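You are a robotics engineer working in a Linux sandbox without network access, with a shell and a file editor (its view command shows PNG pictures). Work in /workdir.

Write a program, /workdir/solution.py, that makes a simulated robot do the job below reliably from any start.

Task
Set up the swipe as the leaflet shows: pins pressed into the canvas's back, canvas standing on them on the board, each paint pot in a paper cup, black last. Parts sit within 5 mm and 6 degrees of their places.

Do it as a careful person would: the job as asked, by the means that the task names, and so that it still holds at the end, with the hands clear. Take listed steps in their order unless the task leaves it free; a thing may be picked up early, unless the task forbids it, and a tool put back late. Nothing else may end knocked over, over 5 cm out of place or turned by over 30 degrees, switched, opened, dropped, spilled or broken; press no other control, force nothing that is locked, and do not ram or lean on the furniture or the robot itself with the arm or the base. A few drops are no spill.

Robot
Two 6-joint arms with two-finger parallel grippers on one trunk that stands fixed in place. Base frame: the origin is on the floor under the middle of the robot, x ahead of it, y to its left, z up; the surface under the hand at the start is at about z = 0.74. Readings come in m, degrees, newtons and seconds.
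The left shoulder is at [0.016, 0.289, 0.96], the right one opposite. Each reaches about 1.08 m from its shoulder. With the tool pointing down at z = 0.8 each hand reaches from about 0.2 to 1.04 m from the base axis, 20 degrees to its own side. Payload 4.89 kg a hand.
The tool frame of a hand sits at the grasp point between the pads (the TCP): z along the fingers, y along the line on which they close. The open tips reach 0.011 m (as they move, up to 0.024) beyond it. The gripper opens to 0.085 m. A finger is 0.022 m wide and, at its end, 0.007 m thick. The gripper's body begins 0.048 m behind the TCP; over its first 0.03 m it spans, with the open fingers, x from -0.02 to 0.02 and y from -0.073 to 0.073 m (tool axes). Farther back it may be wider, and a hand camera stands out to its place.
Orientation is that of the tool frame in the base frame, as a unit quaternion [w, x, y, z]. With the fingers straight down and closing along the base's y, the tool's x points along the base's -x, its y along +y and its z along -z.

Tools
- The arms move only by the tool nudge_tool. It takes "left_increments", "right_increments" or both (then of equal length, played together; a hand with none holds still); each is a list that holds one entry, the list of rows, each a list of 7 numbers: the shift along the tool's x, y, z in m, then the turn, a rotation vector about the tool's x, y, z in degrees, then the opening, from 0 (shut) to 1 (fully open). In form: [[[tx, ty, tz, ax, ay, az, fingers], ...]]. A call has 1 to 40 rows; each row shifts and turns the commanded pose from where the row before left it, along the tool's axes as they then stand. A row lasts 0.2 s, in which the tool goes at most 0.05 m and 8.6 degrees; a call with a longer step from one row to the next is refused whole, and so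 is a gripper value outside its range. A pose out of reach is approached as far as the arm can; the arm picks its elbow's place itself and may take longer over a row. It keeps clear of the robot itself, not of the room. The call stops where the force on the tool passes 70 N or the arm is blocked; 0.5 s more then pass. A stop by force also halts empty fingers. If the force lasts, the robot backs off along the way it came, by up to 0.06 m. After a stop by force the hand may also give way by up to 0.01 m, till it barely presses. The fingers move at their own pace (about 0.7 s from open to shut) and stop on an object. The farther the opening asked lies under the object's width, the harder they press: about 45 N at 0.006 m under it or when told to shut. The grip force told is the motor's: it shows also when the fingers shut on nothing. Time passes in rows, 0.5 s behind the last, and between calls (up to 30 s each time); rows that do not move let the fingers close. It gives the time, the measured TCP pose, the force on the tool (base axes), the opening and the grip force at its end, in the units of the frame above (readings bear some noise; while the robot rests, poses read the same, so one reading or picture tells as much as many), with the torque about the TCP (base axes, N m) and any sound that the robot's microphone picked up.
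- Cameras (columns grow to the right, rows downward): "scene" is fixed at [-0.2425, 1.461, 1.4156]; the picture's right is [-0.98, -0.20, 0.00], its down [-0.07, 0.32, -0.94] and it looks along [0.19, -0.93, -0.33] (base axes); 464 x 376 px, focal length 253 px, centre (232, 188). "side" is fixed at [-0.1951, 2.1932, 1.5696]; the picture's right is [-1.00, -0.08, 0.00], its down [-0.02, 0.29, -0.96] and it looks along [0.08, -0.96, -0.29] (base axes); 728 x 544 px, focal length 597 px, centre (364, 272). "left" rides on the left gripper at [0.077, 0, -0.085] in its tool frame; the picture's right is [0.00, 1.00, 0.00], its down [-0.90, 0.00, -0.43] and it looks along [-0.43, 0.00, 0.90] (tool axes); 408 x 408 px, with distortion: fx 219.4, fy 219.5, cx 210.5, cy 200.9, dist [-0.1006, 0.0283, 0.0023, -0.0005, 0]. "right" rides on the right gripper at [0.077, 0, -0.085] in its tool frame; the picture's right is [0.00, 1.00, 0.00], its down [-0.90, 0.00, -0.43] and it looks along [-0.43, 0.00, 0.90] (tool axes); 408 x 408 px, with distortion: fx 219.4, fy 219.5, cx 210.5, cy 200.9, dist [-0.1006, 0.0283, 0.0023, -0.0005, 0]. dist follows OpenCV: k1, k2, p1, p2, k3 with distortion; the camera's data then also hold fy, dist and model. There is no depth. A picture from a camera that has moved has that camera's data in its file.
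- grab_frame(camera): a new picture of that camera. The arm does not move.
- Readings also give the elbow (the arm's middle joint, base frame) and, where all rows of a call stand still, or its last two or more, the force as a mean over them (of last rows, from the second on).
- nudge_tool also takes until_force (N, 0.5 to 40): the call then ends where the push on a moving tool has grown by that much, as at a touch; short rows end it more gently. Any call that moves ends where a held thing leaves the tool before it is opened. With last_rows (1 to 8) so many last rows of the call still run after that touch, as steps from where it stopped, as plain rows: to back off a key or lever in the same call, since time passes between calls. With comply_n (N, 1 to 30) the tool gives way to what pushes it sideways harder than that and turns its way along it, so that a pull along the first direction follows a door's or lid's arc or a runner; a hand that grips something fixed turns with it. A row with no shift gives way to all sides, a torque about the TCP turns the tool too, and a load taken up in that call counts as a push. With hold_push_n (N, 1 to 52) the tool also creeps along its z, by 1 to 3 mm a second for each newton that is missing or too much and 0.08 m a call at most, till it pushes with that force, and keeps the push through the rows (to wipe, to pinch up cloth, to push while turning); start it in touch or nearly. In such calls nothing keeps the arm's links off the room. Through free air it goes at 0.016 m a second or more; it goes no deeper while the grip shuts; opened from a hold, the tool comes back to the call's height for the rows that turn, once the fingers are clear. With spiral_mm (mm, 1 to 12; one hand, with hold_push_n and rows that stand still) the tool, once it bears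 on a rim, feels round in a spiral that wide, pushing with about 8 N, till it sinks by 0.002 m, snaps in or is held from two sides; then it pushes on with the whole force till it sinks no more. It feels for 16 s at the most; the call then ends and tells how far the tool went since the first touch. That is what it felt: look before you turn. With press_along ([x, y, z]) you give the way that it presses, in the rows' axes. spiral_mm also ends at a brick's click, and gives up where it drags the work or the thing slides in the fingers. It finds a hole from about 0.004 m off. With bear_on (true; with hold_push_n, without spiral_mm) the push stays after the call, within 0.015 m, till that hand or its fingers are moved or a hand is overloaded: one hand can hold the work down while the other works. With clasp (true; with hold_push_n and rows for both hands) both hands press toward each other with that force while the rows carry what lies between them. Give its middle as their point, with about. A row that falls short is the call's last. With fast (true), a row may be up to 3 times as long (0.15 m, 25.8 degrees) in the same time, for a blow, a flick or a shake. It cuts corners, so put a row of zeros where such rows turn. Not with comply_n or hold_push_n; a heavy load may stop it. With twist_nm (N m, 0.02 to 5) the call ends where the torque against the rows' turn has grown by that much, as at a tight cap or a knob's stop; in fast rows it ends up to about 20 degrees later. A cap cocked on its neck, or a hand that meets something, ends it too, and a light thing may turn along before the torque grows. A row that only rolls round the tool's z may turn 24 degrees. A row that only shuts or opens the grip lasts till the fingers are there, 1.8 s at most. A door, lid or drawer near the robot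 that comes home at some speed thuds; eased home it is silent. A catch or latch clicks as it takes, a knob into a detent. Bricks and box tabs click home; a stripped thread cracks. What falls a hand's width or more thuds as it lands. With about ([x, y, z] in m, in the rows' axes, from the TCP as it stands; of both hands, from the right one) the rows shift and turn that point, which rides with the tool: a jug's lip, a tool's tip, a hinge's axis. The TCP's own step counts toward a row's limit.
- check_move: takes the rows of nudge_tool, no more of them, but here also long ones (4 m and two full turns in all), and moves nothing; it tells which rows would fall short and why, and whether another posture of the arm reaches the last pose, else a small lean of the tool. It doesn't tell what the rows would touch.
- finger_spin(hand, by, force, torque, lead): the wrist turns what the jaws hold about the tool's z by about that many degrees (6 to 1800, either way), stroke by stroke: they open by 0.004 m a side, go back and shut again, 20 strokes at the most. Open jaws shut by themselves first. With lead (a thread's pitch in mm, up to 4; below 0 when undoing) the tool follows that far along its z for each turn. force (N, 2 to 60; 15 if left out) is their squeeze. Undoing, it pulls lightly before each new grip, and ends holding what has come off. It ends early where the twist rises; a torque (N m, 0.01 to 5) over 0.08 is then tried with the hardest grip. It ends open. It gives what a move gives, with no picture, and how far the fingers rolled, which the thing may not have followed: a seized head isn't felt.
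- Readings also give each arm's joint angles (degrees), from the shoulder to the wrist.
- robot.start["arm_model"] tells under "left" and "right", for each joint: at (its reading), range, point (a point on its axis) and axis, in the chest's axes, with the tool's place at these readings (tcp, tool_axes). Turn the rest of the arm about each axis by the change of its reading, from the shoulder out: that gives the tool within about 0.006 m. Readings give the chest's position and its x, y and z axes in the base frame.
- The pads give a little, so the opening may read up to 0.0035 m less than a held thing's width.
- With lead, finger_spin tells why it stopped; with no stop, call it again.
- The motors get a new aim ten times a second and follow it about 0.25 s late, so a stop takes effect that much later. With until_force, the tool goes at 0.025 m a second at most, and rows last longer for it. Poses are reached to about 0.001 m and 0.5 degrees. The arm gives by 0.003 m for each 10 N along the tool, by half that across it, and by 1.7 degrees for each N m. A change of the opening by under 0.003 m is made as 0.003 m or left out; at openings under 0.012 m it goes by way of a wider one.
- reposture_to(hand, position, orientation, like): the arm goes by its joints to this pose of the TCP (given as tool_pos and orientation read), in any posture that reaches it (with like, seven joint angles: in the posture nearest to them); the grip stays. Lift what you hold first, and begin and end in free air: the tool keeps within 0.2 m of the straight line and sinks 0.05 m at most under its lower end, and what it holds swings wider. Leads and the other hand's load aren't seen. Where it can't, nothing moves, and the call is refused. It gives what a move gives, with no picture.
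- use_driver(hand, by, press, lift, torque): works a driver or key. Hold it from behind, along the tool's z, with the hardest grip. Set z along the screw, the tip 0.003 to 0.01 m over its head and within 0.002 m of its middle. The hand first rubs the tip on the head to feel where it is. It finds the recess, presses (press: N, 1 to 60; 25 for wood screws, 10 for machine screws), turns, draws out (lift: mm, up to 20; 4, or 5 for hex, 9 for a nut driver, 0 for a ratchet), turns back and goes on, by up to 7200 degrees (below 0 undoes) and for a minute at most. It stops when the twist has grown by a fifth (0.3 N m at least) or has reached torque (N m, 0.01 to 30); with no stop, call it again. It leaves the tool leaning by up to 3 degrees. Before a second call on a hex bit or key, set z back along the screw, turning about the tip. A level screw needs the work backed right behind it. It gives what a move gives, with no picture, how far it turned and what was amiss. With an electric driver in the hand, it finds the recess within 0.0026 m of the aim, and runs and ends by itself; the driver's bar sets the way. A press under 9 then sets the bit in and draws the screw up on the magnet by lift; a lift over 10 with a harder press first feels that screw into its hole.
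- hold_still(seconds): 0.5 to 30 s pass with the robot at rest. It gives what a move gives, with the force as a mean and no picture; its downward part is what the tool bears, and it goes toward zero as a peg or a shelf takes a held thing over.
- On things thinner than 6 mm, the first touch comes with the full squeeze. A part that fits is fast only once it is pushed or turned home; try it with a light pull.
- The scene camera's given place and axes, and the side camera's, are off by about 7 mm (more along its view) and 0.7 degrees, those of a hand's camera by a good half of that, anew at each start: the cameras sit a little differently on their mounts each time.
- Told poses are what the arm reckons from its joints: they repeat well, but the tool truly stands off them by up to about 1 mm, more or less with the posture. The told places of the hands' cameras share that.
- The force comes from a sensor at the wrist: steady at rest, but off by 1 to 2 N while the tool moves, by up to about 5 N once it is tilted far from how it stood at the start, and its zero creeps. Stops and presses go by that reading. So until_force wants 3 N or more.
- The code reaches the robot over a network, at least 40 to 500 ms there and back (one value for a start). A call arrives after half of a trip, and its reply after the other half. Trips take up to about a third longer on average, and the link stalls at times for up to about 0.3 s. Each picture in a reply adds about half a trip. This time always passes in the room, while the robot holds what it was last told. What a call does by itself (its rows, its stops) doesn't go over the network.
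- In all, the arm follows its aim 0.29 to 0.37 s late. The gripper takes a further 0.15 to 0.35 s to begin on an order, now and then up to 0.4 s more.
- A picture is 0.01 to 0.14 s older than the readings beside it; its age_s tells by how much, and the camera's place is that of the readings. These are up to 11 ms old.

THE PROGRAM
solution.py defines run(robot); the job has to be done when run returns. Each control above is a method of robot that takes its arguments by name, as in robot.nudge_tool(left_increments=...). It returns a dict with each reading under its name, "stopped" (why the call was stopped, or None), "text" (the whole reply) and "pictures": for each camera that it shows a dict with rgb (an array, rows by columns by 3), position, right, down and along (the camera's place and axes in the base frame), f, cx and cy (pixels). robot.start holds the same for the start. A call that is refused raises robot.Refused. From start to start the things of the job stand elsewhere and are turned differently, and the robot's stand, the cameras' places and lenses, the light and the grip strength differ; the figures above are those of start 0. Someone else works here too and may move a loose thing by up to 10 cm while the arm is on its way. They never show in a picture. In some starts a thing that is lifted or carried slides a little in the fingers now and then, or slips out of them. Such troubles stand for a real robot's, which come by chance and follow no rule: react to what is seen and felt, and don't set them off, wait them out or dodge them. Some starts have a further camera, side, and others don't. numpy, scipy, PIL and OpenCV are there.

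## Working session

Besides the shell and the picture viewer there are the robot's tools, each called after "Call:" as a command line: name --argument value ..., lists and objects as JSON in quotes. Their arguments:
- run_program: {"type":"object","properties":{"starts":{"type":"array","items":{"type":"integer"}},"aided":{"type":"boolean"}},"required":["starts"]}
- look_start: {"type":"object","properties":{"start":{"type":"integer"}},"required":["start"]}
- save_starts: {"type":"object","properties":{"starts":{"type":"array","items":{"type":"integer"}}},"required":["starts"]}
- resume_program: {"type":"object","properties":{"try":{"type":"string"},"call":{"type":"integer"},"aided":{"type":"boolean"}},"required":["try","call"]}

Start 0 reads:
time_s: 0.0
left_tool_pos: [0.5488, 0.1131, 1.0815]
left_orientation: [0.0, 0.0, 1.0, -0.001]
left_contact_force: [0.0, 0.0, 0.0]
left_wrist_torque: [0.0, 0.0, 0.0]
left_finger_gap: 0.0853
left_gripper_force: 0.0
left_joint angles: [18.7, 9.9, 0.0, 88.2, 98.1, 89.9, 18.7]
left_elbow: [0.1269, 0.3899, 1.3791]
right_tool_pos: [0.649, -0.4148, 0.9967]
right_orientation: [0.0, 0.0, 1.0, 0.0]
right_contact_force: [0.0, 0.0, 0.0]
right_wrist_torque: [0.0, 0.0, 0.0]
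right_finger_gap: 0.0853
right_gripper_force: 0.1
right_joint angles: [-12.7, 14.3, 0.0, 95.5, 109.8, 90.0, -12.7]
right_elbow: [0.1641, -0.436, 1.372]
chest position: [0.0, -0.0, 0.96]
chest axes: [[1.0, 0.0, 0.0], [0.0, 1.0, 0.0], [0.0, 0.0, 1.0]]
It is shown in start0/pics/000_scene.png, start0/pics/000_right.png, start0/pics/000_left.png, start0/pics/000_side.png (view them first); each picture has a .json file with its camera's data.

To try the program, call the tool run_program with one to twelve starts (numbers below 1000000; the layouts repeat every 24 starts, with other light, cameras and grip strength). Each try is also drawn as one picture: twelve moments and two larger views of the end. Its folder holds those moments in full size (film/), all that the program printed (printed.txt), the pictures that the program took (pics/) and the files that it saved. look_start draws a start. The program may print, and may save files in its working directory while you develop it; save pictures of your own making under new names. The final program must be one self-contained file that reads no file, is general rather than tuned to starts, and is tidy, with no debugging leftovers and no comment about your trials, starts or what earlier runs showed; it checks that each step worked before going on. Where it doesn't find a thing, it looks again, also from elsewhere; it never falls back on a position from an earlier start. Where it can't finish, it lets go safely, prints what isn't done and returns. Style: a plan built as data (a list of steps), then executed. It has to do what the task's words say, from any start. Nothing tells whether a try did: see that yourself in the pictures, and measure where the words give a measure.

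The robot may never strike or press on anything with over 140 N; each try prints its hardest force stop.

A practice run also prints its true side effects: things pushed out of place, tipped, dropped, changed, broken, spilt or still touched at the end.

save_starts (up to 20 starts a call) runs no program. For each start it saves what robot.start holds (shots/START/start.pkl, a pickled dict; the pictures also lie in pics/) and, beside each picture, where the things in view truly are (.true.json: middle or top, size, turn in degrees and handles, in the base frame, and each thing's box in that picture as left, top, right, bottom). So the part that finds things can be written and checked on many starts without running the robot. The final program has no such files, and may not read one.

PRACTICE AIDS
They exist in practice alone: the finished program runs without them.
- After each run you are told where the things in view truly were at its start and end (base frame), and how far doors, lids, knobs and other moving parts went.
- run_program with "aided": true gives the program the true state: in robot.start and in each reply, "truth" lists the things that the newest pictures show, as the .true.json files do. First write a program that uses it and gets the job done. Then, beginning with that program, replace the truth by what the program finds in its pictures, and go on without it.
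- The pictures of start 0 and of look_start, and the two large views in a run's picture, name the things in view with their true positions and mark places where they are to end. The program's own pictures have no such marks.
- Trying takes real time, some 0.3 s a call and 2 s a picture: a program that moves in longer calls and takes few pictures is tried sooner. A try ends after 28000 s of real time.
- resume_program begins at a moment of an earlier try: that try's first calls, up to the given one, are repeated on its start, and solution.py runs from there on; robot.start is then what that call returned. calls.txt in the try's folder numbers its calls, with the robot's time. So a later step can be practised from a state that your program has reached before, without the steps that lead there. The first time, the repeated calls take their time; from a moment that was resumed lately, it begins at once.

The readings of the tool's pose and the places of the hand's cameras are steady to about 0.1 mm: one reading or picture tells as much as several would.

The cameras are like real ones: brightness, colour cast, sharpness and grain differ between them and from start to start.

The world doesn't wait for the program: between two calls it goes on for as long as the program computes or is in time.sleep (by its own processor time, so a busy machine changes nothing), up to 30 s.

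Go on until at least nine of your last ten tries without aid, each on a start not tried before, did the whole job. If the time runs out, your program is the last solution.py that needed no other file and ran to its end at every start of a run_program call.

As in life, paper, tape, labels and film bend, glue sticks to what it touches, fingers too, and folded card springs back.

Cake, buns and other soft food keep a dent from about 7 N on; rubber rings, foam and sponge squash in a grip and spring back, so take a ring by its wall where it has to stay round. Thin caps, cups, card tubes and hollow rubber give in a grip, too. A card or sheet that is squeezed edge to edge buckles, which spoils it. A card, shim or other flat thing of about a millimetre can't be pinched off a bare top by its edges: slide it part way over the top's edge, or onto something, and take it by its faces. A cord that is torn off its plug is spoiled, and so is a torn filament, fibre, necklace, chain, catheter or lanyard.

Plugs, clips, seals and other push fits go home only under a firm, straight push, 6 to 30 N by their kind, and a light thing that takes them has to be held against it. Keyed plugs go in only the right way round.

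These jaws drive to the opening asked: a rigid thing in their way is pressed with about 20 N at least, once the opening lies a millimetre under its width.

```bash
cd /workdir; ls -laR . | head -60; cat start0/pics/*.json; nproc; free -g
```

```text
.:
total 16
drwxr-xr-x  4 agent agent 4096 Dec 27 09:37 .
drwxr-xr-x 22 root  root  4096 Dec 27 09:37 ..
drwxr-xr-x  2 agent agent 4096 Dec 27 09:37 pics
drwxr-xr-x  3 agent agent 4096 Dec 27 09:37 start0

./pics:
total 8
drwxr-xr-x 2 agent agent 4096 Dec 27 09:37 .
drwxr-xr-x 4 agent agent 4096 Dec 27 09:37 ..

./start0:
total 12
drwxr-xr-x 3 agent agent 4096 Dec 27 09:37 .
drwxr-xr-x 4 agent agent 4096 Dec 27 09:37 ..
drwxr-xr-x 2 agent agent 4096 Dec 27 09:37 pics

./start0/pics:
total 1368
drwxr-xr-x 2 agent agent   4096 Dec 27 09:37 .
drwxr-xr-x 3 agent agent   4096 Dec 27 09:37 ..
-rw-r--r-- 1 agent agent    274 Jan  1  1970 000_left.json
-rw-r--r-- 1 agent agent 235729 Jan  1  1970 000_left.png
-rw-r--r-- 1 agent agent    275 Jan  1  1970 000_right.json
-rw-r--r-- 1 agent agent 245556 Jan  1  1970 000_right.png
-rw-r--r-- 1 agent agent    199 Jan  1  1970 000_scene.json
-rw-r--r-- 1 agent agent 295048 Jan  1  1970 000_scene.png
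-rw-r--r-- 1 agent agent    200 Jan  1  1970 000_side.json
-rw-r--r-- 1 agent agent 590156 Jan  1  1970 000_side.png
{"position": [0.4722, 0.1122, 1.1664], "right": [0.0005, 1.0, -0.0007], "down": [0.903, -0.0001, 0.4299], "along": [0.4299, -0.0009, -0.903], "f": 219.4, "cx": 210.5, "cy": 200.9, "fy": 219.5, "dist": [-0.1006, 0.0283, 0.0023, -0.0005, 0], "model": "radial", "age_s": 0.023}{"position": [0.5733, -0.4144, 1.0819], "right": [-0.0008, 1.0, 0.0014], "down": [0.9029, 0.0001, 0.4298], "along": [0.4298, 0.0016, -0.9029], "f": 219.4, "cx": 210.5, "cy": 200.9, "fy": 219.5, "dist": [-0.1006, 0.0283, 0.0023, -0.0005, 0], "model": "radial", "age_s": 0.025}{"position": [-0.2425, 1.461, 1.4156], "right": [-0.9801, -0.1984, 0.0], "down": [-0.0654, 0.3232, -0.9441], "along": [0.1873, -0.9253, -0.3298], "f": 253.0, "cx": 232.0, "cy": 188.0, "age_s": 0.056}{"position": [-0.1951, 2.1932, 1.5696], "right": [-0.9969, -0.0789, 0.0], "down": [-0.0226, 0.2854, -0.9582], "along": [0.0756, -0.9552, -0.2863], "f": 597.0, "cx": 364.0, "cy": 272.0, "age_s": 0.101}2
               total        used        free      shared  buff/cache   available
Mem:               3           0           3           0           0           3
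Swap:              0           0           0
```

View /workdir/start0/pics/000_scene.png

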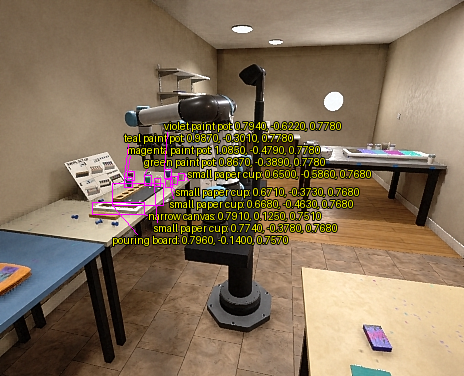

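View /workdir/start0/pics/000_right.png

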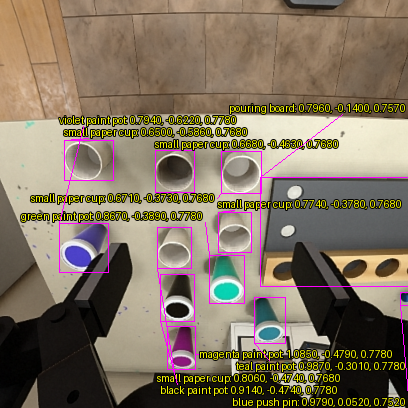

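View /workdir/start0/pics/000_left.png

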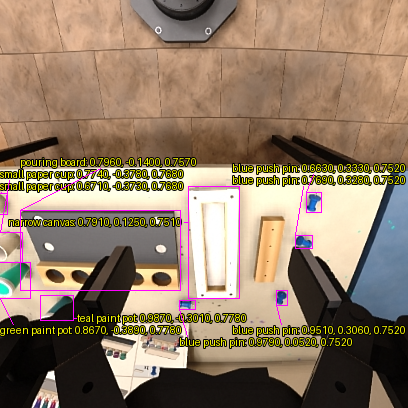

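View /workdir/start0/pics/000_side.png

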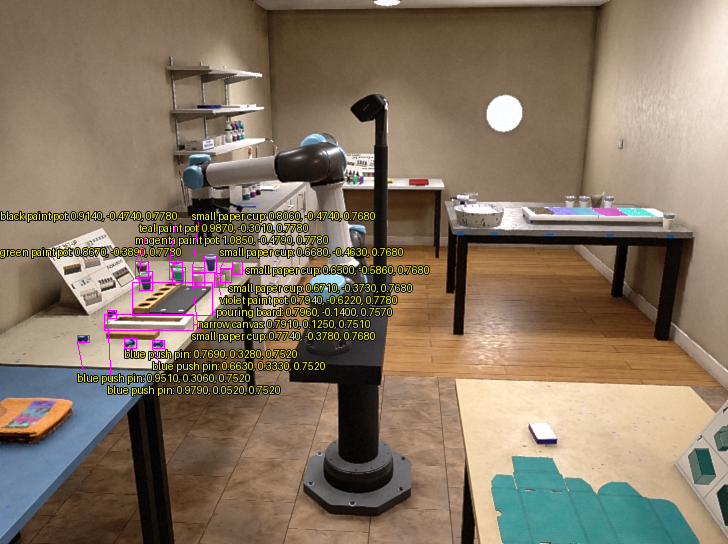

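Call:
save_starts --starts '[0,1,2,3,4,5,6,7,8,9,10,11,12,13,14,15,16,17,18,19]'

```text
shots/0: start.pkl, pics/000_scene.true.json, pics/000_right.true.json, pics/000_left.true.json, pics/000_side.true.json
shots/1: start.pkl, pics/000_scene.true.json, pics/000_right.true.json, pics/000_left.true.json, pics/000_side.true.json
shots/2: start.pkl, pics/000_scene.true.json, pics/000_right.true.json, pics/000_left.true.json, pics/000_side.true.json
shots/3: start.pkl, pics/000_scene.true.json, pics/000_right.true.json, pics/000_left.true.json, pics/000_side.true.json
shots/4: start.pkl, pics/000_scene.true.json, pics/000_right.true.json, pics/000_left.true.json, pics/000_side.true.json
shots/5: start.pkl, pics/000_scene.true.json, pics/000_right.true.json, pics/000_left.true.json, pics/000_side.true.json
shots/6: start.pkl, pics/000_scene.true.json, pics/000_right.true.json, pics/000_left.true.json, pics/000_side.true.json
shots/7: start.pkl, pics/000_scene.true.json, pics/000_right.true.json, pics/000_left.true.json, pics/000_side.true.json
shots/8: start.pkl, pics/000_scene.true.json, pics/000_right.true.json, pics/000_left.true.json, pics/000_side.true.json
shots/9: start.pkl, pics/000_scene.true.json, pics/000_right.true.json, pics/000_left.true.json, pics/000_side.true.json
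shots/10: start.pkl, pics/000_scene.true.json, pics/000_right.true.json, pics/000_left.true.json, pics/000_side.true.json
shots/11: start.pkl, pics/000_scene.true.json, pics/000_right.true.json, pics/000_left.true.json, pics/000_side.true.json
shots/12: start.pkl, pics/000_scene.true.json, pics/000_right.true.json, pics/000_left.true.json, pics/000_side.true.json
shots/13: start.pkl, pics/000_scene.true.json, pics/000_right.true.json, pics/000_left.true.json, pics/000_side.true.json
shots/14: start.pkl, pics/000_scene.true.json, pics/000_right.true.json, pics/000_left.true.json, pics/000_side.true.json
shots/15: start.pkl, pics/000_scene.true.json, pics/000_right.true.json, pics/000_left.true.json, pics/000_side.true.json
shots/16: start.pkl, pics/000_scene.true.json, pics/000_right.true.json, pics/000_left.true.json, pics/000_side.true.json
shots/17: start.pkl, pics/000_scene.true.json, pics/000_right.true.json, pics/000_left.true.json, pics/000_side.true.json
shots/18: start.pkl, pics/000_scene.true.json, pics/000_right.true.json, pics/000_left.true.json, pics/000_side.true.json
shots/19: start.pkl, pics/000_scene.true.json, pics/000_right.true.json, pics/000_left.true.json, pics/000_side.true.json
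```

Call:
save_starts --starts '[20,21,22,23]'

```text
shots/20: start.pkl, pics/000_scene.true.json, pics/000_right.true.json, pics/000_left.true.json, pics/000_side.true.json
shots/21: start.pkl, pics/000_scene.true.json, pics/000_right.true.json, pics/000_left.true.json, pics/000_side.true.json
shots/22: start.pkl, pics/000_scene.true.json, pics/000_right.true.json, pics/000_left.true.json, pics/000_side.true.json
shots/23: start.pkl, pics/000_scene.true.json, pics/000_right.true.json, pics/000_left.true.json, pics/000_side.true.json
```

```bash
cd /workdir; ls shots/0 shots/0/pics; cat shots/0/pics/000_left.true.json; echo; cat shots/0/pics/000_right.true.json; echo; cat shots/0/pics/000_side.true.json; python3 -c "
import pickle,pprint
s=pickle.load(open('shots/0/start.pkl','rb'))
for k,v in s.items():
    if k=='pictures':
        for c,p in v.items(): print(c,{a:(b.shape if a=='rgb' else b) for a,b in p.items()})
    else: print(k,v)
"; python3 -V; pip list 2>/dev/null
```

```text
shots/0:
pics
start.pkl

shots/0/pics:
000_left.json
000_left.png
000_left.true.json
000_right.json
000_right.png
000_right.true.json
000_scene.json
000_scene.png
000_scene.true.json
000_side.json
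000_side.png
000_side.true.json
{"time_s": 0.0, "things": [{"name": "narrow canvas", "centre": [0.791, 0.125, 0.751], "size": [0.305, 0.102, 0.022], "yaw": 2.0, "tilt": 0, "foot_top_z": [0.74, 0.762], "box": [188, 186, 239, 298]}, {"name": "small paper cup", "centre": [0.671, -0.373, 0.768], "size": [0.054, 0.054, 0.055], "yaw": 30.0, "tilt": 0, "foot_top_z": [0.74, 0.795], "box": [-4, 193, 7, 214]}, {"name": "green paint pot", "centre": [0.867, -0.389, 0.778], "size": [0.058, 0.058, 0.076], "yaw": 8.0, "tilt": 0, "foot_top_z": [0.74, 0.816], "box": [-4, 262, 30, 298]}, {"name": "small paper cup", "centre": [0.668, -0.463, 0.768], "size": [0.054, 0.054, 0.055], "yaw": -8.0, "tilt": 0, "foot_top_z": [0.74, 0.795]}, {"name": "magenta paint pot", "centre": [1.085, -0.479, 0.778], "size": [0.058, 0.058, 0.076], "yaw": 164.0, "tilt": 0, "foot_top_z": [0.74, 0.816]}, {"name": "small paper cup", "centre": [0.65, -0.586, 0.768], "size": [0.054, 0.054, 0.055], "yaw": -18.0, "tilt": 0, "foot_top_z": [0.74, 0.795]}, {"name": "teal paint pot", "centre": [0.987, -0.301, 0.778], "size": [0.058, 0.058, 0.076], "yaw": 106.0, "tilt": 0, "foot_top_z": [0.74, 0.816], "box": [40, 295, 73, 320]}, {"name": "small paper cup", "centre": [0.774, -0.378, 0.768], "size": [0.054, 0.054, 0.055], "yaw": 24.0, "tilt": 0, "foot_top_z": [0.74, 0.795], "box": [-4, 232, 22, 262]}, {"name": "violet paint pot", "centre": [0.794, -0.622, 0.778], "size": [0.058, 0.058, 0.076], "yaw": -32.0, "tilt": 0, "foot_top_z": [0.74, 0.816]}, {"name": "small paper cup", "centre": [0.806, -0.474, 0.768], "size": [0.054, 0.054, 0.055], "yaw": -16.0, "tilt": 0, "foot_top_z": [0.74, 0.795]}, {"name": "black paint pot", "centre": [0.914, -0.474, 0.778], "size": [0.058, 0.058, 0.076], "yaw": -4.0, "tilt": 0, "foot_top_z": [0.74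, 0.816]}, {"name": "blue push pin", "centre": [0.769, 0.328, 0.752], "size": [0.026, 0.026, 0.044], "yaw": 136.0, "tilt": 95, "foot_top_z": [0.734, 0.769], "box": [295, 235, 312, 248]}, {"name": "blue push pin", "centre": [0.663, 0.333, 0.752], "size": [0.026, 0.026, 0.044], "yaw": 69.0, "tilt": 95, "foot_top_z": [0.734, 0.769], "box": [306, 192, 321, 212]}, {"name": "blue push pin", "centre": [0.951, 0.306, 0.752], "size": [0.026, 0.026, 0.044], "yaw": 69.0, "tilt": 95, "foot_top_z": [0.734, 0.769], "box": [276, 290, 287, 305]}, {"name": "blue push pin", "centre": [0.979, 0.052, 0.752], "size": [0.026, 0.026, 0.044], "yaw": -167.0, "tilt": 95, "foot_top_z": [0.734, 0.769], "box": [179, 300, 195, 309]}, {"name": "pouring board", "centre": [0.796, -0.14, 0.757], "size": [0.35, 0.207, 0.034], "yaw": -90.0, "tilt": 0, "foot_top_z": [0.74, 0.774], "box": [20, 210, 180, 290]}]}
{"time_s": 0.0, "things": [{"name": "narrow canvas", "centre": [0.791, 0.125, 0.751], "size": [0.305, 0.102, 0.022], "yaw": 2.0, "tilt": 0, "foot_top_z": [0.74, 0.762]}, {"name": "small paper cup", "centre": [0.671, -0.373, 0.768], "size": [0.054, 0.054, 0.055], "yaw": 30.0, "tilt": 0, "foot_top_z": [0.74, 0.795], "box": [221, 151, 261, 193]}, {"name": "green paint pot", "centre": [0.867, -0.389, 0.778], "size": [0.058, 0.058, 0.076], "yaw": 8.0, "tilt": 0, "foot_top_z": [0.74, 0.816], "box": [209, 255, 244, 303]}, {"name": "small paper cup", "centre": [0.668, -0.463, 0.768], "size": [0.054, 0.054, 0.055], "yaw": -8.0, "tilt": 0, "foot_top_z": [0.74, 0.795], "box": [155, 150, 194, 192]}, {"name": "magenta paint pot", "centre": [1.085, -0.479, 0.778], "size": [0.058, 0.058, 0.076], "yaw": 164.0, "tilt": 0, "foot_top_z": [0.74, 0.816], "box": [167, 326, 195, 369]}, {"name": "small paper cup", "centre":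 [0.65, -0.586, 0.768], "size": [0.054, 0.054, 0.055], "yaw": -18.0, "tilt": 0, "foot_top_z": [0.74, 0.795], "box": [64, 140, 113, 180]}, {"name": "teal paint pot", "centre": [0.987, -0.301, 0.778], "size": [0.058, 0.058, 0.076], "yaw": 106.0, "tilt": 0, "foot_top_z": [0.74, 0.816], "box": [254, 297, 285, 343]}, {"name": "small paper cup", "centre": [0.774, -0.378, 0.768], "size": [0.054, 0.054, 0.055], "yaw": 24.0, "tilt": 0, "foot_top_z": [0.74, 0.795], "box": [218, 212, 251, 252]}, {"name": "violet paint pot", "centre": [0.794, -0.622, 0.778], "size": [0.058, 0.058, 0.076], "yaw": -32.0, "tilt": 0, "foot_top_z": [0.74, 0.816], "box": [59, 223, 108, 272]}, {"name": "small paper cup", "centre": [0.806, -0.474, 0.768], "size": [0.054, 0.054, 0.055], "yaw": -16.0, "tilt": 0, "foot_top_z": [0.74, 0.795], "box": [157, 227, 191, 268]}, {"name": "black paint pot", "centre": [0.914, -0.474, 0.778], "size": [0.058, 0.058, 0.076], "yaw": -4.0, "tilt": 0, "foot_top_z": [0.74, 0.816], "box": [160, 274, 194, 321]}, {"name": "blue push pin", "centre": [0.769, 0.328, 0.752], "size": [0.026, 0.026, 0.044], "yaw": 136.0, "tilt": 95, "foot_top_z": [0.734, 0.769]}, {"name": "blue push pin", "centre": [0.663, 0.333, 0.752], "size": [0.026, 0.026, 0.044], "yaw": 69.0, "tilt": 95, "foot_top_z": [0.734, 0.769]}, {"name": "blue push pin", "centre": [0.951, 0.306, 0.752], "size": [0.026, 0.026, 0.044], "yaw": 69.0, "tilt": 95, "foot_top_z": [0.734, 0.769]}, {"name": "blue push pin", "centre": [0.979, 0.052, 0.752], "size": [0.026, 0.026, 0.044], "yaw": -167.0, "tilt": 95, "foot_top_z": [0.734, 0.769], "box": [400, 292, 421, 305]}, {"name": "pouring board", "centre": [0.796, -0.14, 0.757], "size": [0.35, 0.207, 0.034], "yaw": -90.0, "tilt": 0, "foot_top_z": [0.74, 0.774], "box": [260, 177, 424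, 286]}]}
{"time_s": 0.0, "things": [{"name": "narrow canvas", "centre": [0.791, 0.125, 0.751], "size": [0.305, 0.102, 0.022], "yaw": 2.0, "tilt": 0, "foot_top_z": [0.74, 0.762], "box": [104, 314, 193, 330]}, {"name": "small paper cup", "centre": [0.671, -0.373, 0.768], "size": [0.054, 0.054, 0.055], "yaw": 30.0, "tilt": 0, "foot_top_z": [0.74, 0.795], "box": [214, 273, 225, 287]}, {"name": "green paint pot", "centre": [0.867, -0.389, 0.778], "size": [0.058, 0.058, 0.076], "yaw": 8.0, "tilt": 0, "foot_top_z": [0.74, 0.816], "box": [172, 267, 185, 285]}, {"name": "small paper cup", "centre": [0.668, -0.463, 0.768], "size": [0.054, 0.054, 0.055], "yaw": -8.0, "tilt": 0, "foot_top_z": [0.74, 0.795], "box": [220, 268, 231, 282]}, {"name": "magenta paint pot", "centre": [1.085, -0.479, 0.778], "size": [0.058, 0.058, 0.076], "yaw": 164.0, "tilt": 0, "foot_top_z": [0.74, 0.816], "box": [135, 261, 148, 278]}, {"name": "small paper cup", "centre": [0.65, -0.586, 0.768], "size": [0.054, 0.054, 0.055], "yaw": -18.0, "tilt": 0, "foot_top_z": [0.74, 0.795], "box": [232, 261, 242, 274]}, {"name": "teal paint pot", "centre": [0.987, -0.301, 0.778], "size": [0.058, 0.058, 0.076], "yaw": 106.0, "tilt": 0, "foot_top_z": [0.74, 0.816], "box": [139, 271, 152, 290]}, {"name": "small paper cup", "centre": [0.774, -0.378, 0.768], "size": [0.054, 0.054, 0.055], "yaw": 24.0, "tilt": 0, "foot_top_z": [0.74, 0.795], "box": [192, 272, 204, 286]}, {"name": "violet paint pot", "centre": [0.794, -0.622, 0.778], "size": [0.058, 0.058, 0.076], "yaw": -32.0, "tilt": 0, "foot_top_z": [0.74, 0.816], "box": [204, 255, 216, 272]}, {"name": "small paper cup", "centre": [0.806, -0.474, 0.768], "size": [0.054, 0.054, 0.055], "yaw": -16.0, "tilt": 0, "foot_top_z": [0.74, 0.795], "box": [192, 267, 204, 273]}, {"name":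 "black paint pot", "centre": [0.914, -0.474, 0.778], "size": [0.058, 0.058, 0.076], "yaw": -4.0, "tilt": 0, "foot_top_z": [0.74, 0.816], "box": [169, 262, 182, 279]}, {"name": "blue push pin", "centre": [0.769, 0.328, 0.752], "size": [0.026, 0.026, 0.044], "yaw": 136.0, "tilt": 95, "foot_top_z": [0.734, 0.769], "box": [124, 338, 136, 348]}, {"name": "blue push pin", "centre": [0.663, 0.333, 0.752], "size": [0.026, 0.026, 0.044], "yaw": 69.0, "tilt": 95, "foot_top_z": [0.734, 0.769], "box": [152, 340, 164, 348]}, {"name": "blue push pin", "centre": [0.951, 0.306, 0.752], "size": [0.026, 0.026, 0.044], "yaw": 69.0, "tilt": 95, "foot_top_z": [0.734, 0.769], "box": [77, 335, 89, 342]}, {"name": "blue push pin", "centre": [0.979, 0.052, 0.752], "size": [0.026, 0.026, 0.044], "yaw": -167.0, "tilt": 95, "foot_top_z": [0.734, 0.769], "box": [107, 310, 116, 318]}, {"name": "pouring board", "centre": [0.796, -0.14, 0.757], "size": [0.35, 0.207, 0.034], "yaw": -90.0, "tilt": 0, "foot_top_z": [0.74, 0.774], "box": [132, 282, 212, 315]}]}stopped None
text time_s: 0.0
left_tool_pos: [0.5488, 0.1131, 1.0815]
left_orientation: [0.0, 0.0, 1.0, -0.001]
left_contact_force: [0.0, 0.0, 0.0]
left_wrist_torque: [0.0, 0.0, 0.0]
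left_finger_gap: 0.0853
left_gripper_force: 0.0
left_joint angles: [18.7, 9.9, 0.0, 88.2, 98.1, 89.9, 18.7]
left_elbow: [0.1269, 0.3899, 1.3791]
right_tool_pos: [0.649, -0.4148, 0.9967]
right_orientation: [0.0, 0.0, 1.0, 0.0]
right_contact_force: [0.0, 0.0, 0.0]
right_wrist_torque: [0.0, 0.0, 0.0]
right_finger_gap: 0.0853
right_gripper_force: 0.1
right_joint angles: [-12.7, 14.3, 0.0, 95.5, 109.8, 90.0, -12.7]
right_elbow: [0.1641, -0.436, 1.372]
chest position: [0.0, -0.0, 0.96]
chest axes: [[1.0, 0.0, 0.0], [0.0, 1.0, 0.0], [0.0, 0.0, 1.0]]
time_s 0.0
left_tool_pos [0.5488, 0.1131, 1.0815]
left_orientation [0.0, 0.0, 1.0, -0.001]
left_contact_force [0.0, 0.0, 0.0]
left_wrist_torque [0.0, 0.0, 0.0]
left_finger_gap 0.0853
left_gripper_force 0.0
left_joint angles [18.7, 9.9, 0.0, 88.2, 98.1, 89.9, 18.7]
left_elbow [0.1269, 0.3899, 1.3791]
right_tool_pos [0.649, -0.4148, 0.9967]
right_orientation [0.0, 0.0, 1.0, 0.0]
right_contact_force [0.0, 0.0, 0.0]
right_wrist_torque [0.0, 0.0, 0.0]
right_finger_gap 0.0853
right_gripper_force 0.1
right_joint angles [-12.7, 14.3, 0.0, 95.5, 109.8, 90.0, -12.7]
right_elbow [0.1641, -0.436, 1.372]
chest position [0.0, -0.0, 0.96]
chest axes [[1.0, 0.0, 0.0], [0.0, 1.0, 0.0], [0.0, 0.0, 1.0]]
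scene {'position': array([-0.2425,  1.461 ,  1.4156]), 'right': array([-0.9801, -0.1984,  0.    ]), 'down': array([-0.0654,  0.3232, -0.9441]), 'along': array([ 0.1873, -0.9253, -0.3298]), 'f': 253.0, 'cx': 232.0, 'cy': 188.0, 'age_s': 0.056, 'rgb': (376, 464, 3)}
right {'position': array([ 0.5733, -0.4144,  1.0819]), 'right': array([-8.0e-04,  1.0e+00,  1.4e-03]), 'down': array([9.029e-01, 1.000e-04, 4.298e-01]), 'along': array([ 0.4298,  0.0016, -0.9029]), 'f': 219.4, 'cx': 210.5, 'cy': 200.9, 'fy': 219.5, 'dist': array([-0.1006,  0.0283,  0.0023, -0.0005,  0.    ]), 'model': 'radial', 'age_s': 0.025, 'rgb': (408, 408, 3)}
left {'position': array([0.4722, 0.1122, 1.1664]), 'right': array([ 5.e-04,  1.e+00, -7.e-04]), 'down': array([ 9.030e-01, -1.000e-04,  4.299e-01]), 'along': array([ 4.299e-01, -9.000e-04, -9.030e-01]), 'f': 219.4, 'cx': 210.5, 'cy': 200.9, 'fy': 219.5, 'dist': array([-0.1006,  0.0283,  0.0023, -0.0005,  0.    ]), 'model': 'radial', 'age_s': 0.023, 'rgb': (408, 408, 3)}
side {'position': array([-0.1951,  2.1932,  1.5696]), 'right': array([-0.9969, -0.0789,  0.    ]), 'down': array([-0.0226,  0.2854, -0.9582]), 'along': array([ 0.0756, -0.9552, -0.2863]), 'f': 597.0, 'cx': 364.0, 'cy': 272.0, 'age_s': 0.101, 'rgb': (544, 728, 3)}
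arm_model {'left': {'at': [18.68, 9.92, 0.0, 88.15, 98.08, 89.92, 18.66], 'range': [[-170.0, 170.0], [-95.0, 112.0], [0.0, 0.0], [2.0, 164.0], [-66.0, 273.0], [-170.0, 170.0], [-175.0, 175.0]], 'point': [[0.06, 0.42, 0.0], [0.0158, 0.2893, 0.0], [0.0158, 0.2893, 0.0], [0.1271, 0.3899, 0.4187], [0.4948, 0.2656, 0.3636], [0.4541, 0.1453, 0.3636], [0.5488, 0.1131, 0.2637]], 'axis': [[0.0, 0.0, -1.0], [0.3203, 0.9473, 0.0], [0.0, 0.0, 0.0], [0.3203, 0.9473, 0.0], [-0.3203, -0.9473, 0.0], [0.9473, -0.3203, 0.0003], [0.0002, 0.0013, 1.0]], 'slides': [False, False, False, False, False, False, False], 'tcp': [0.5488, 0.113, 0.1216], 'tool_axes': [[-1.0, 0.0004, 0.0002], [0.0004, 1.0, -0.0013], [-0.0002, -0.0013, -1.0]]}, 'right': {'at': [-12.65, 14.33, 0.0, 95.51, 109.82, 89.96, -12.7], 'range': [[-170.0, 170.0], [-95.0, 112.0], [0.0, 0.0], [2.0, 164.0], [-66.0, 273.0], [-170.0, 170.0], [-175.0, 175.0]], 'point': [[0.06, -0.42, 0.0], [0.0902, -0.2854, 0.0], [0.0902, -0.2854, 0.0], [0.1642, -0.4362, 0.4118], [0.5239, -0.517, 0.2787], [0.5517, -0.3931, 0.2787], [0.6493, -0.4149, 0.1787]], 'axis': [[0.0, 0.0, 1.0], [0.2191, 0.9757, 0.0], [0.0, 0.0, 0.0], [0.2191, 0.9757, 0.0], [-0.2191, -0.9757, 0.0], [-0.9757, 0.2191, 0.0004], [-0.0002, 0.0007, -1.0]], 'slides': [False, False, False, False, False, False, False], 'tcp': [0.6493, -0.4148, 0.0366], 'tool_axes': [[-1.0, -0.0008, 0.0002], [-0.0008, 1.0, 0.0007], [-0.0002, 0.0007, -1.0]]}}
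Python 3.13.15
```

```bash
cd /workdir; python3 -c "
import cv2,scipy,numpy,PIL;print(cv2.__version__,scipy.__version__,numpy.__version__,PIL.__version__)"
python3 -c "import matplotlib" ; python3 -c "import sklearn"; python3 -c "import torch"; which gcc g++ cc
cat > tools.py <<'E'
import cv2,numpy as np,pickle,json,glob
def up(path,out,s=3,box=None):
    im=cv2.imread(path)
    if box: im=im[box[1]:box[3],box[0]:box[2]]
    cv2.imwrite(out,cv2.resize(im,None,fx=s,fy=s,interpolation=cv2.INTER_CUBIC))
def truth(n):
    d={}
    out=[]
    for f in glob.glob(f'shots/{n}/pics/*.true.json'):
        for t in json.load(open(f))['things']:
            k=(t['name'],tuple(t['centre']))
            if k not in d: d[k]=1; out.append(t)
    return out
E
python3 -c "
from tools import *
up('shots/0/pics/000_left.png','pics/a.png');up('shots/0/pics/000_right.png','pics/b.png');up('shots/0/pics/000_side.png','pics/c.png',6,(30,210,260,370))
for n in range(24):
    s=pickle.load(open(f'shots/{n}/start.pkl','rb'))
    print(n,list(s['pictures']),s['left_tool_pos'],s['right_tool_pos'],s['chest position'],s['pictures']['left']['f'],s['pictures']['left']['rgb'].shape)
    for t in sorted(truth(n),key=lambda t:t['name']): print('    ',t['name'],t['centre'],t['size'],t['yaw'],t['tilt'])
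" > all.txt; head -110 all.txt; grep -v '^ ' all.txt
```

```text
4.12.0 1.16.1 2.3.5 12.3.0
0 ['scene', 'right', 'left', 'side'] [0.5488, 0.1131, 1.0815] [0.649, -0.4148, 0.9967] [0.0, -0.0, 0.96] 219.4 (408, 408, 3)
     black paint pot [0.914, -0.474, 0.778] [0.058, 0.058, 0.076] -4.0 0
     blue push pin [0.769, 0.328, 0.752] [0.026, 0.026, 0.044] 136.0 95
     blue push pin [0.663, 0.333, 0.752] [0.026, 0.026, 0.044] 69.0 95
     blue push pin [0.951, 0.306, 0.752] [0.026, 0.026, 0.044] 69.0 95
     blue push pin [0.979, 0.052, 0.752] [0.026, 0.026, 0.044] -167.0 95
     green paint pot [0.867, -0.389, 0.778] [0.058, 0.058, 0.076] 8.0 0
     magenta paint pot [1.085, -0.479, 0.778] [0.058, 0.058, 0.076] 164.0 0
     narrow canvas [0.791, 0.125, 0.751] [0.305, 0.102, 0.022] 2.0 0
     pouring board [0.796, -0.14, 0.757] [0.35, 0.207, 0.034] -90.0 0
     small paper cup [0.671, -0.373, 0.768] [0.054, 0.054, 0.055] 30.0 0
     small paper cup [0.668, -0.463, 0.768] [0.054, 0.054, 0.055] -8.0 0
     small paper cup [0.65, -0.586, 0.768] [0.054, 0.054, 0.055] -18.0 0
     small paper cup [0.774, -0.378, 0.768] [0.054, 0.054, 0.055] 24.0 0
     small paper cup [0.806, -0.474, 0.768] [0.054, 0.054, 0.055] -16.0 0
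     teal paint pot [0.987, -0.301, 0.778] [0.058, 0.058, 0.076] 106.0 0
     violet paint pot [0.794, -0.622, 0.778] [0.058, 0.058, 0.076] -32.0 0
1 ['scene', 'right', 'left', 'side'] [0.5822, 0.1586, 1.0033] [0.6131, -0.2217, 1.086] [0.0002, 0.0, 0.9601] 219.4 (408, 408, 3)
     black paint pot [0.943, -0.315, 0.778] [0.058, 0.058, 0.076] 5.0 0
     blue push pin [0.695, 0.217, 0.752] [0.026, 0.026, 0.044] -163.0 95
     blue push pin [0.688, 0.384, 0.752] [0.026, 0.026, 0.044] -139.0 95
     blue push pin [0.895, 0.472, 0.752] [0.026, 0.026, 0.044] -107.0 95
     blue push pin [1.062, 0.419, 0.752] [0.026, 0.026, 0.044] 52.0 95
     green paint pot [1.036, -0.112, 0.778] [0.058, 0.058, 0.076] 39.0 0
     magenta paint pot [1.031, -0.314, 0.778] [0.058, 0.058, 0.076] -4.0 0
     narrow canvas [0.912, 0.281, 0.751] [0.305, 0.102, 0.022] 1.0 0
     pouring board [0.846, 0.01, 0.757] [0.35, 0.207, 0.034] -90.0 0
     small paper cup [0.714, -0.229, 0.768] [0.054, 0.054, 0.055] 6.0 0
     small paper cup [0.726, -0.312, 0.768] [0.054, 0.054, 0.055] 7.0 0
     small paper cup [0.798, -0.425, 0.768] [0.054, 0.054, 0.055] 97.0 0
     small paper cup [0.799, -0.224, 0.768] [0.054, 0.054, 0.055] -1.0 0
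     small paper cup [0.862, -0.314, 0.768] [0.054, 0.054, 0.055] 15.0 0
     teal paint pot [0.901, -0.229, 0.778] [0.058, 0.058, 0.076] 2.0 0
     violet paint pot [0.917, -0.432, 0.778] [0.058, 0.058, 0.076] 38.0 0
2 ['scene', 'right', 'left', 'side'] [0.6467, 0.2429, 1.0678] [0.5846, -0.275, 1.0858] [0.0001, -0.0, 0.9599] 219.4 (408, 408, 3)
     black paint pot [0.86, -0.425, 0.778] [0.058, 0.058, 0.076] -19.0 0
     blue push pin [0.739, 0.43, 0.752] [0.026, 0.026, 0.044] -113.0 95
     blue push pin [0.627, 0.335, 0.752] [0.026, 0.026, 0.044] 118.0 95
     blue push pin [0.989, 0.435, 0.752] [0.026, 0.026, 0.044] 69.0 95
     blue push pin [1.071, 0.353, 0.752] [0.026, 0.026, 0.044] 24.0 95
     green paint pot [0.971, -0.292, 0.778] [0.058, 0.058, 0.076] 2.0 0
     magenta paint pot [1.055, -0.337, 0.778] [0.058, 0.058, 0.076] -151.0 0
     narrow canvas [0.802, 0.235, 0.751] [0.305, 0.102, 0.022] 0.0 0
     pin block [0.797, 0.35, 0.75] [0.048, 0.18, 0.021] -90.0 0
     small paper cup [0.649, -0.286, 0.768] [0.054, 0.054, 0.055] 14.0 0
     small paper cup [0.677, -0.368, 0.768] [0.054, 0.054, 0.055] 9.0 0
     small paper cup [0.717, -0.503, 0.768] [0.054, 0.054, 0.055] -9.0 0
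     small paper cup [0.645, -0.182, 0.768] [0.054, 0.054, 0.055] -3.0 0
     small paper cup [0.772, -0.328, 0.768] [0.054, 0.054, 0.055] 22.0 0
     teal paint pot [0.855, -0.278, 0.778] [0.058, 0.058, 0.076] -2.0 0
     violet paint pot [0.901, -0.565, 0.778] [0.058, 0.058, 0.076] 131.0 0
3 ['scene', 'right', 'left', 'side'] [0.5281, 0.188, 1.0467] [0.6727, -0.3018, 1.0795] [0.0, 0.0001, 0.96] 219.4 (408, 408, 3)
     black paint pot [0.872, -0.385, 0.778] [0.058, 0.058, 0.076] 18.0 0
     blue push pin [0.686, 0.463, 0.752] [0.026, 0.026, 0.044] -178.0 95
     blue push pin [0.644, 0.36, 0.752] [0.026, 0.026, 0.044] 164.0 95
     blue push pin [1.044, 0.357, 0.752] [0.026, 0.026, 0.044] 78.0 95
     blue push pin [0.882, 0.4, 0.752] [0.026, 0.026, 0.044] -162.0 95
     green paint pot [1.015, -0.302, 0.778] [0.058, 0.058, 0.076] 9.0 0
     magenta paint pot [0.961, -0.384, 0.778] [0.058, 0.058, 0.076] -98.0 0
     narrow canvas [0.814, 0.236, 0.751] [0.305, 0.102, 0.022] -4.0 0
     pin block [0.787, 0.365, 0.75] [0.048, 0.18, 0.021] -84.0 0
     small paper cup [0.659, -0.281, 0.768] [0.054, 0.054, 0.055] -1.0 0
     small paper cup [0.649, -0.369, 0.768] [0.054, 0.054, 0.055] 8.0 0
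     small paper cup [0.814, -0.512, 0.768] [0.054, 0.054, 0.055] -15.0 0
     small paper cup [0.789, -0.295, 0.768] [0.054, 0.054, 0.055] -20.0 0
     small paper cup [0.746, -0.38, 0.768] [0.054, 0.054, 0.055] 25.0 0
     teal paint pot [0.871, -0.299, 0.778] [0.058, 0.058, 0.076] 176.0 0
     violet paint pot [0.698, -0.555, 0.778] [0.058, 0.058, 0.076] -145.0 0
4 ['scene', 'right', 'left', 'side'] [0.5869, 0.2445, 1.0253] [0.6091, -0.3587, 1.0262] [0.0001, 0.0002, 0.96] 219.4 (408, 408, 3)
     black paint pot [0.918, -0.363, 0.778] [0.058, 0.058, 0.076] 14.0 0
     blue push pin [0.867, 0.446, 0.752] [0.026, 0.026, 0.044] 135.0 95
     blue push pin [0.657, 0.373, 0.752] [0.026, 0.026, 0.044] -148.0 95
     blue push pin [0.957, 0.335, 0.752] [0.026, 0.026, 0.044] 88.0 95
     blue push pin [0.968, 0.069, 0.752] [0.026, 0.026, 0.044] 143.0 95
     green paint pot [0.974, -0.194, 0.778] [0.058, 0.058, 0.076] -31.0 0
     magenta paint pot [1.018, -0.375, 0.778] [0.058, 0.058, 0.076] -159.0 0
     narrow canvas [0.772, 0.217, 0.751] [0.305, 0.102, 0.022] -4.0 0
     pin block [0.797, 0.35, 0.75] [0.048, 0.18, 0.021] -90.0 0
     small paper cup [0.684, -0.26, 0.768] [0.054, 0.054, 0.055] -5.0 0
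     small paper cup [0.646, -0.383, 0.768] [0.054, 0.054, 0.055] -7.0 0
     small paper cup [0.714, -0.481, 0.768] [0.054, 0.054, 0.055] 15.0 0
     small paper cup [0.773, -0.266, 0.768] [0.054, 0.054, 0.055] 4.0 0
     small paper cup [0.802, -0.356, 0.768] [0.054, 0.054, 0.055] 7.0 0
     teal paint pot [0.849, -0.279, 0.778] [0.058, 0.058, 0.076] 5.0 0
     violet paint pot [0.832, -0.561, 0.778] [0.058, 0.058, 0.076] 12.0 0
5 ['scene', 'right', 'left', 'side'] [0.6192, 0.1536, 1.0805] [0.5195, -0.3099, 1.0215] [-0.0001, 0.0001, 0.9599] 219.4 (408, 408, 3)
     black paint pot [0.854, -0.392, 0.778] [0.058, 0.058, 0.076] 0.0 0
     blue push pin [0.646, 0.137, 0.752] [0.026, 0.026, 0.044] 164.0 95
     blue push pin [0.644, 0.382, 0.752] [0.026, 0.026, 0.044] 115.0 95
     blue push pin [0.966, 0.319, 0.752] [0.026, 0.026, 0.044] 163.0 95
     blue push pin [0.828, 0.424, 0.752] [0.026, 0.026, 0.044] 68.0 95
     green paint pot [0.956, -0.318, 0.778] [0.058, 0.058, 0.076] 26.0 0
     magenta paint pot [0.943, -0.443, 0.778] [0.058, 0.058, 0.076] 139.0 0
     narrow canvas [0.778, 0.242, 0.751] [0.305, 0.102, 0.022] 0.0 0
     pin block [0.797, 0.35, 0.75] [0.048, 0.18, 0.021] -90.0 0
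     small paper cup [0.7, -0.3, 0.768] [0.054, 0.054, 0.055] 2.0 0
     small paper cup [0.679, -0.384, 0.768] [0.054, 0.054, 0.055] 11.0 0
     small paper cup [0.651, -0.469, 0.768] [0.054, 0.054, 0.055] -16.0 0
     small paper cup [0.772, -0.285, 0.768] [0.054, 0.054, 0.055] 0.0 0
     small paper cup [0.772, -0.401, 0.768] [0.054, 0.054, 0.055] 10.0 0
     teal paint pot [0.856, -0.274, 0.778] [0.058, 0.058, 0.076] -14.0 0
     violet paint pot [0.751, -0.561, 0.778] [0.058, 0.058, 0.076] -60.0 0
6 ['scene', 'right', 'left', 'side'] [0.5441, 0.135, 1.0353] [0.6369, -0.3806, 1.0229] [-0.0, 0.0001, 0.9601] 219.4 (408, 408, 3)
     black paint pot [0.901, -0.435, 0.778] [0.058, 0.058, 0.076] -17.0 0
     blue push pin [0.681, 0.009, 0.752] [0.026, 0.026, 0.044] -113.0 95
     blue push pin [0.96, 0.407, 0.752] [0.026, 0.026, 0.044] 83.0 95
     blue push pin [1.045, 0.12, 0.752] [0.026, 0.026, 0.044] 126.0 95
     green paint pot [1.026, -0.226, 0.778] [0.058, 0.058, 0.076] -92.0 0
     magenta paint pot [1.013, -0.46, 0.778] [0.058, 0.058, 0.076] 13.0 0
     narrow canvas [0.826, 0.203, 0.751] [0.305, 0.102, 0.022] 0.0 0
0 ['scene', 'right', 'left', 'side'] [0.5488, 0.1131, 1.0815] [0.649, -0.4148, 0.9967] [0.0, -0.0, 0.96] 219.4 (408, 408, 3)
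1 ['scene', 'right', 'left', 'side'] [0.5822, 0.1586, 1.0033] [0.6131, -0.2217, 1.086] [0.0002, 0.0, 0.9601] 219.4 (408, 408, 3)
2 ['scene', 'right', 'left', 'side'] [0.6467, 0.2429, 1.0678] [0.5846, -0.275, 1.0858] [0.0001, -0.0, 0.9599] 219.4 (408, 408, 3)
3 ['scene', 'right', 'left', 'side'] [0.5281, 0.188, 1.0467] [0.6727, -0.3018, 1.0795] [0.0, 0.0001, 0.96] 219.4 (408, 408, 3)
4 ['scene', 'right', 'left', 'side'] [0.5869, 0.2445, 1.0253] [0.6091, -0.3587, 1.0262] [0.0001, 0.0002, 0.96] 219.4 (408, 408, 3)
5 ['scene', 'right', 'left', 'side'] [0.6192, 0.1536, 1.0805] [0.5195, -0.3099, 1.0215] [-0.0001, 0.0001, 0.9599] 219.4 (408, 408, 3)
6 ['scene', 'right', 'left', 'side'] [0.5441, 0.135, 1.0353] [0.6369, -0.3806, 1.0229] [-0.0, 0.0001, 0.9601] 219.4 (408, 408, 3)
7 ['scene', 'right', 'left', 'side'] [0.5509, 0.1041, 1.0114] [0.4752, -0.3679, 1.0725] [-0.0002, 0.0, 0.9601] 219.4 (408, 408, 3)
8 ['scene', 'right', 'left', 'side'] [0.7038, 0.3772, 1.027] [0.6799, -0.248, 1.0343] [-0.0001, 0.0, 0.96] 219.4 (408, 408, 3)
9 ['scene', 'right', 'left', 'side'] [0.5317, 0.1763, 1.0689] [0.3892, -0.6218, 0.9914] [-0.0, -0.0002, 0.9602] 219.4 (408, 408, 3)
10 ['scene', 'right', 'left', 'side'] [0.7072, 0.2998, 1.029] [0.6024, -0.2596, 1.0206] [-0.0001, 0.0001, 0.96] 219.4 (408, 408, 3)
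11 ['scene', 'right', 'left', 'side'] [0.556, 0.069, 1.023] [0.5588, -0.4344, 0.9939] [-0.0, -0.0001, 0.9601] 219.4 (408, 408, 3)
12 ['scene', 'right', 'left', 'side'] [0.6152, 0.1912, 1.0425] [0.6837, -0.3702, 1.0178] [0.0002, -0.0001, 0.9601] 219.4 (408, 408, 3)
13 ['scene', 'right', 'left', 'side'] [0.6411, 0.0814, 0.9908] [0.611, -0.4207, 1.0763] [0.0001, 0.0001, 0.9602] 219.4 (408, 408, 3)
14 ['scene', 'right', 'left', 'side'] [0.6572, 0.2709, 1.0733] [0.5641, -0.223, 1.031] [0.0001, -0.0, 0.96] 219.4 (408, 408, 3)
15 ['scene', 'right', 'left', 'side'] [0.548, 0.1206, 1.0733] [0.5635, -0.2962, 0.9925] [0.0002, -0.0001, 0.96] 219.4 (408, 408, 3)
16 ['scene', 'right', 'left', 'side'] [0.6126, 0.2918, 1.0863] [0.5306, -0.1807, 1.0671] [0.0, -0.0, 0.96] 219.4 (408, 408, 3)
17 ['scene', 'right', 'left', 'side'] [0.5714, 0.2595, 0.9883] [0.6358, -0.2388, 1.0727] [-0.0002, 0.0, 0.9602] 219.4 (408, 408, 3)
18 ['scene', 'right', 'left', 'side'] [0.5331, 0.1748, 1.0654] [0.5856, -0.2936, 1.0293] [-0.0002, 0.0001, 0.9598] 219.4 (408, 408, 3)
19 ['scene', 'right', 'left', 'side'] [0.5133, 0.2253, 1.0316] [0.6654, -0.3661, 1.0581] [0.0001, 0.0001, 0.9599] 219.4 (408, 408, 3)
20 ['scene', 'right', 'left', 'side'] [0.6522, 0.2559, 0.9876] [0.6523, -0.2207, 1.0171] [-0.0001, 0.0, 0.9599] 219.4 (408, 408, 3)
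21 ['scene', 'right', 'left', 'side'] [0.5353, 0.165, 1.0782] [0.5932, -0.408, 1.0771] [-0.0001, -0.0001, 0.9599] 219.4 (408, 408, 3)
22 ['scene', 'right', 'left', 'side'] [0.5335, 0.1728, 0.9887] [0.6106, -0.386, 1.019] [-0.0001, -0.0002, 0.96] 219.4 (408, 408, 3)
23 ['scene', 'right', 'left', 'side'] [0.522, 0.2024, 1.0791] [0.5835, -0.3615, 1.0612] [-0.0001, 0.0, 0.9601] 219.4 (408, 408, 3)Traceback (most recent call last):
  File "<string>", line 1, in <module>
    import matplotlib
ModuleNotFoundError: No module named 'matplotlib'
Traceback (most recent call last):
  File "<string>", line 1, in <module>
    import sklearn
ModuleNotFoundError: No module named 'sklearn'
Traceback (most recent call last):
  File "<string>", line 1, in <module>
    import torch
ModuleNotFoundError: No module named 'torch'
which: no gcc in (/usr/local/sbin:/usr/local/bin:/usr/sbin:/usr/bin:/sbin:/bin)
which: no g++ in (/usr/local/sbin:/usr/local/bin:/usr/sbin:/usr/bin:/sbin:/bin)
which: no cc in (/usr/local/sbin:/usr/local/bin:/usr/sbin:/usr/bin:/sbin:/bin)
```

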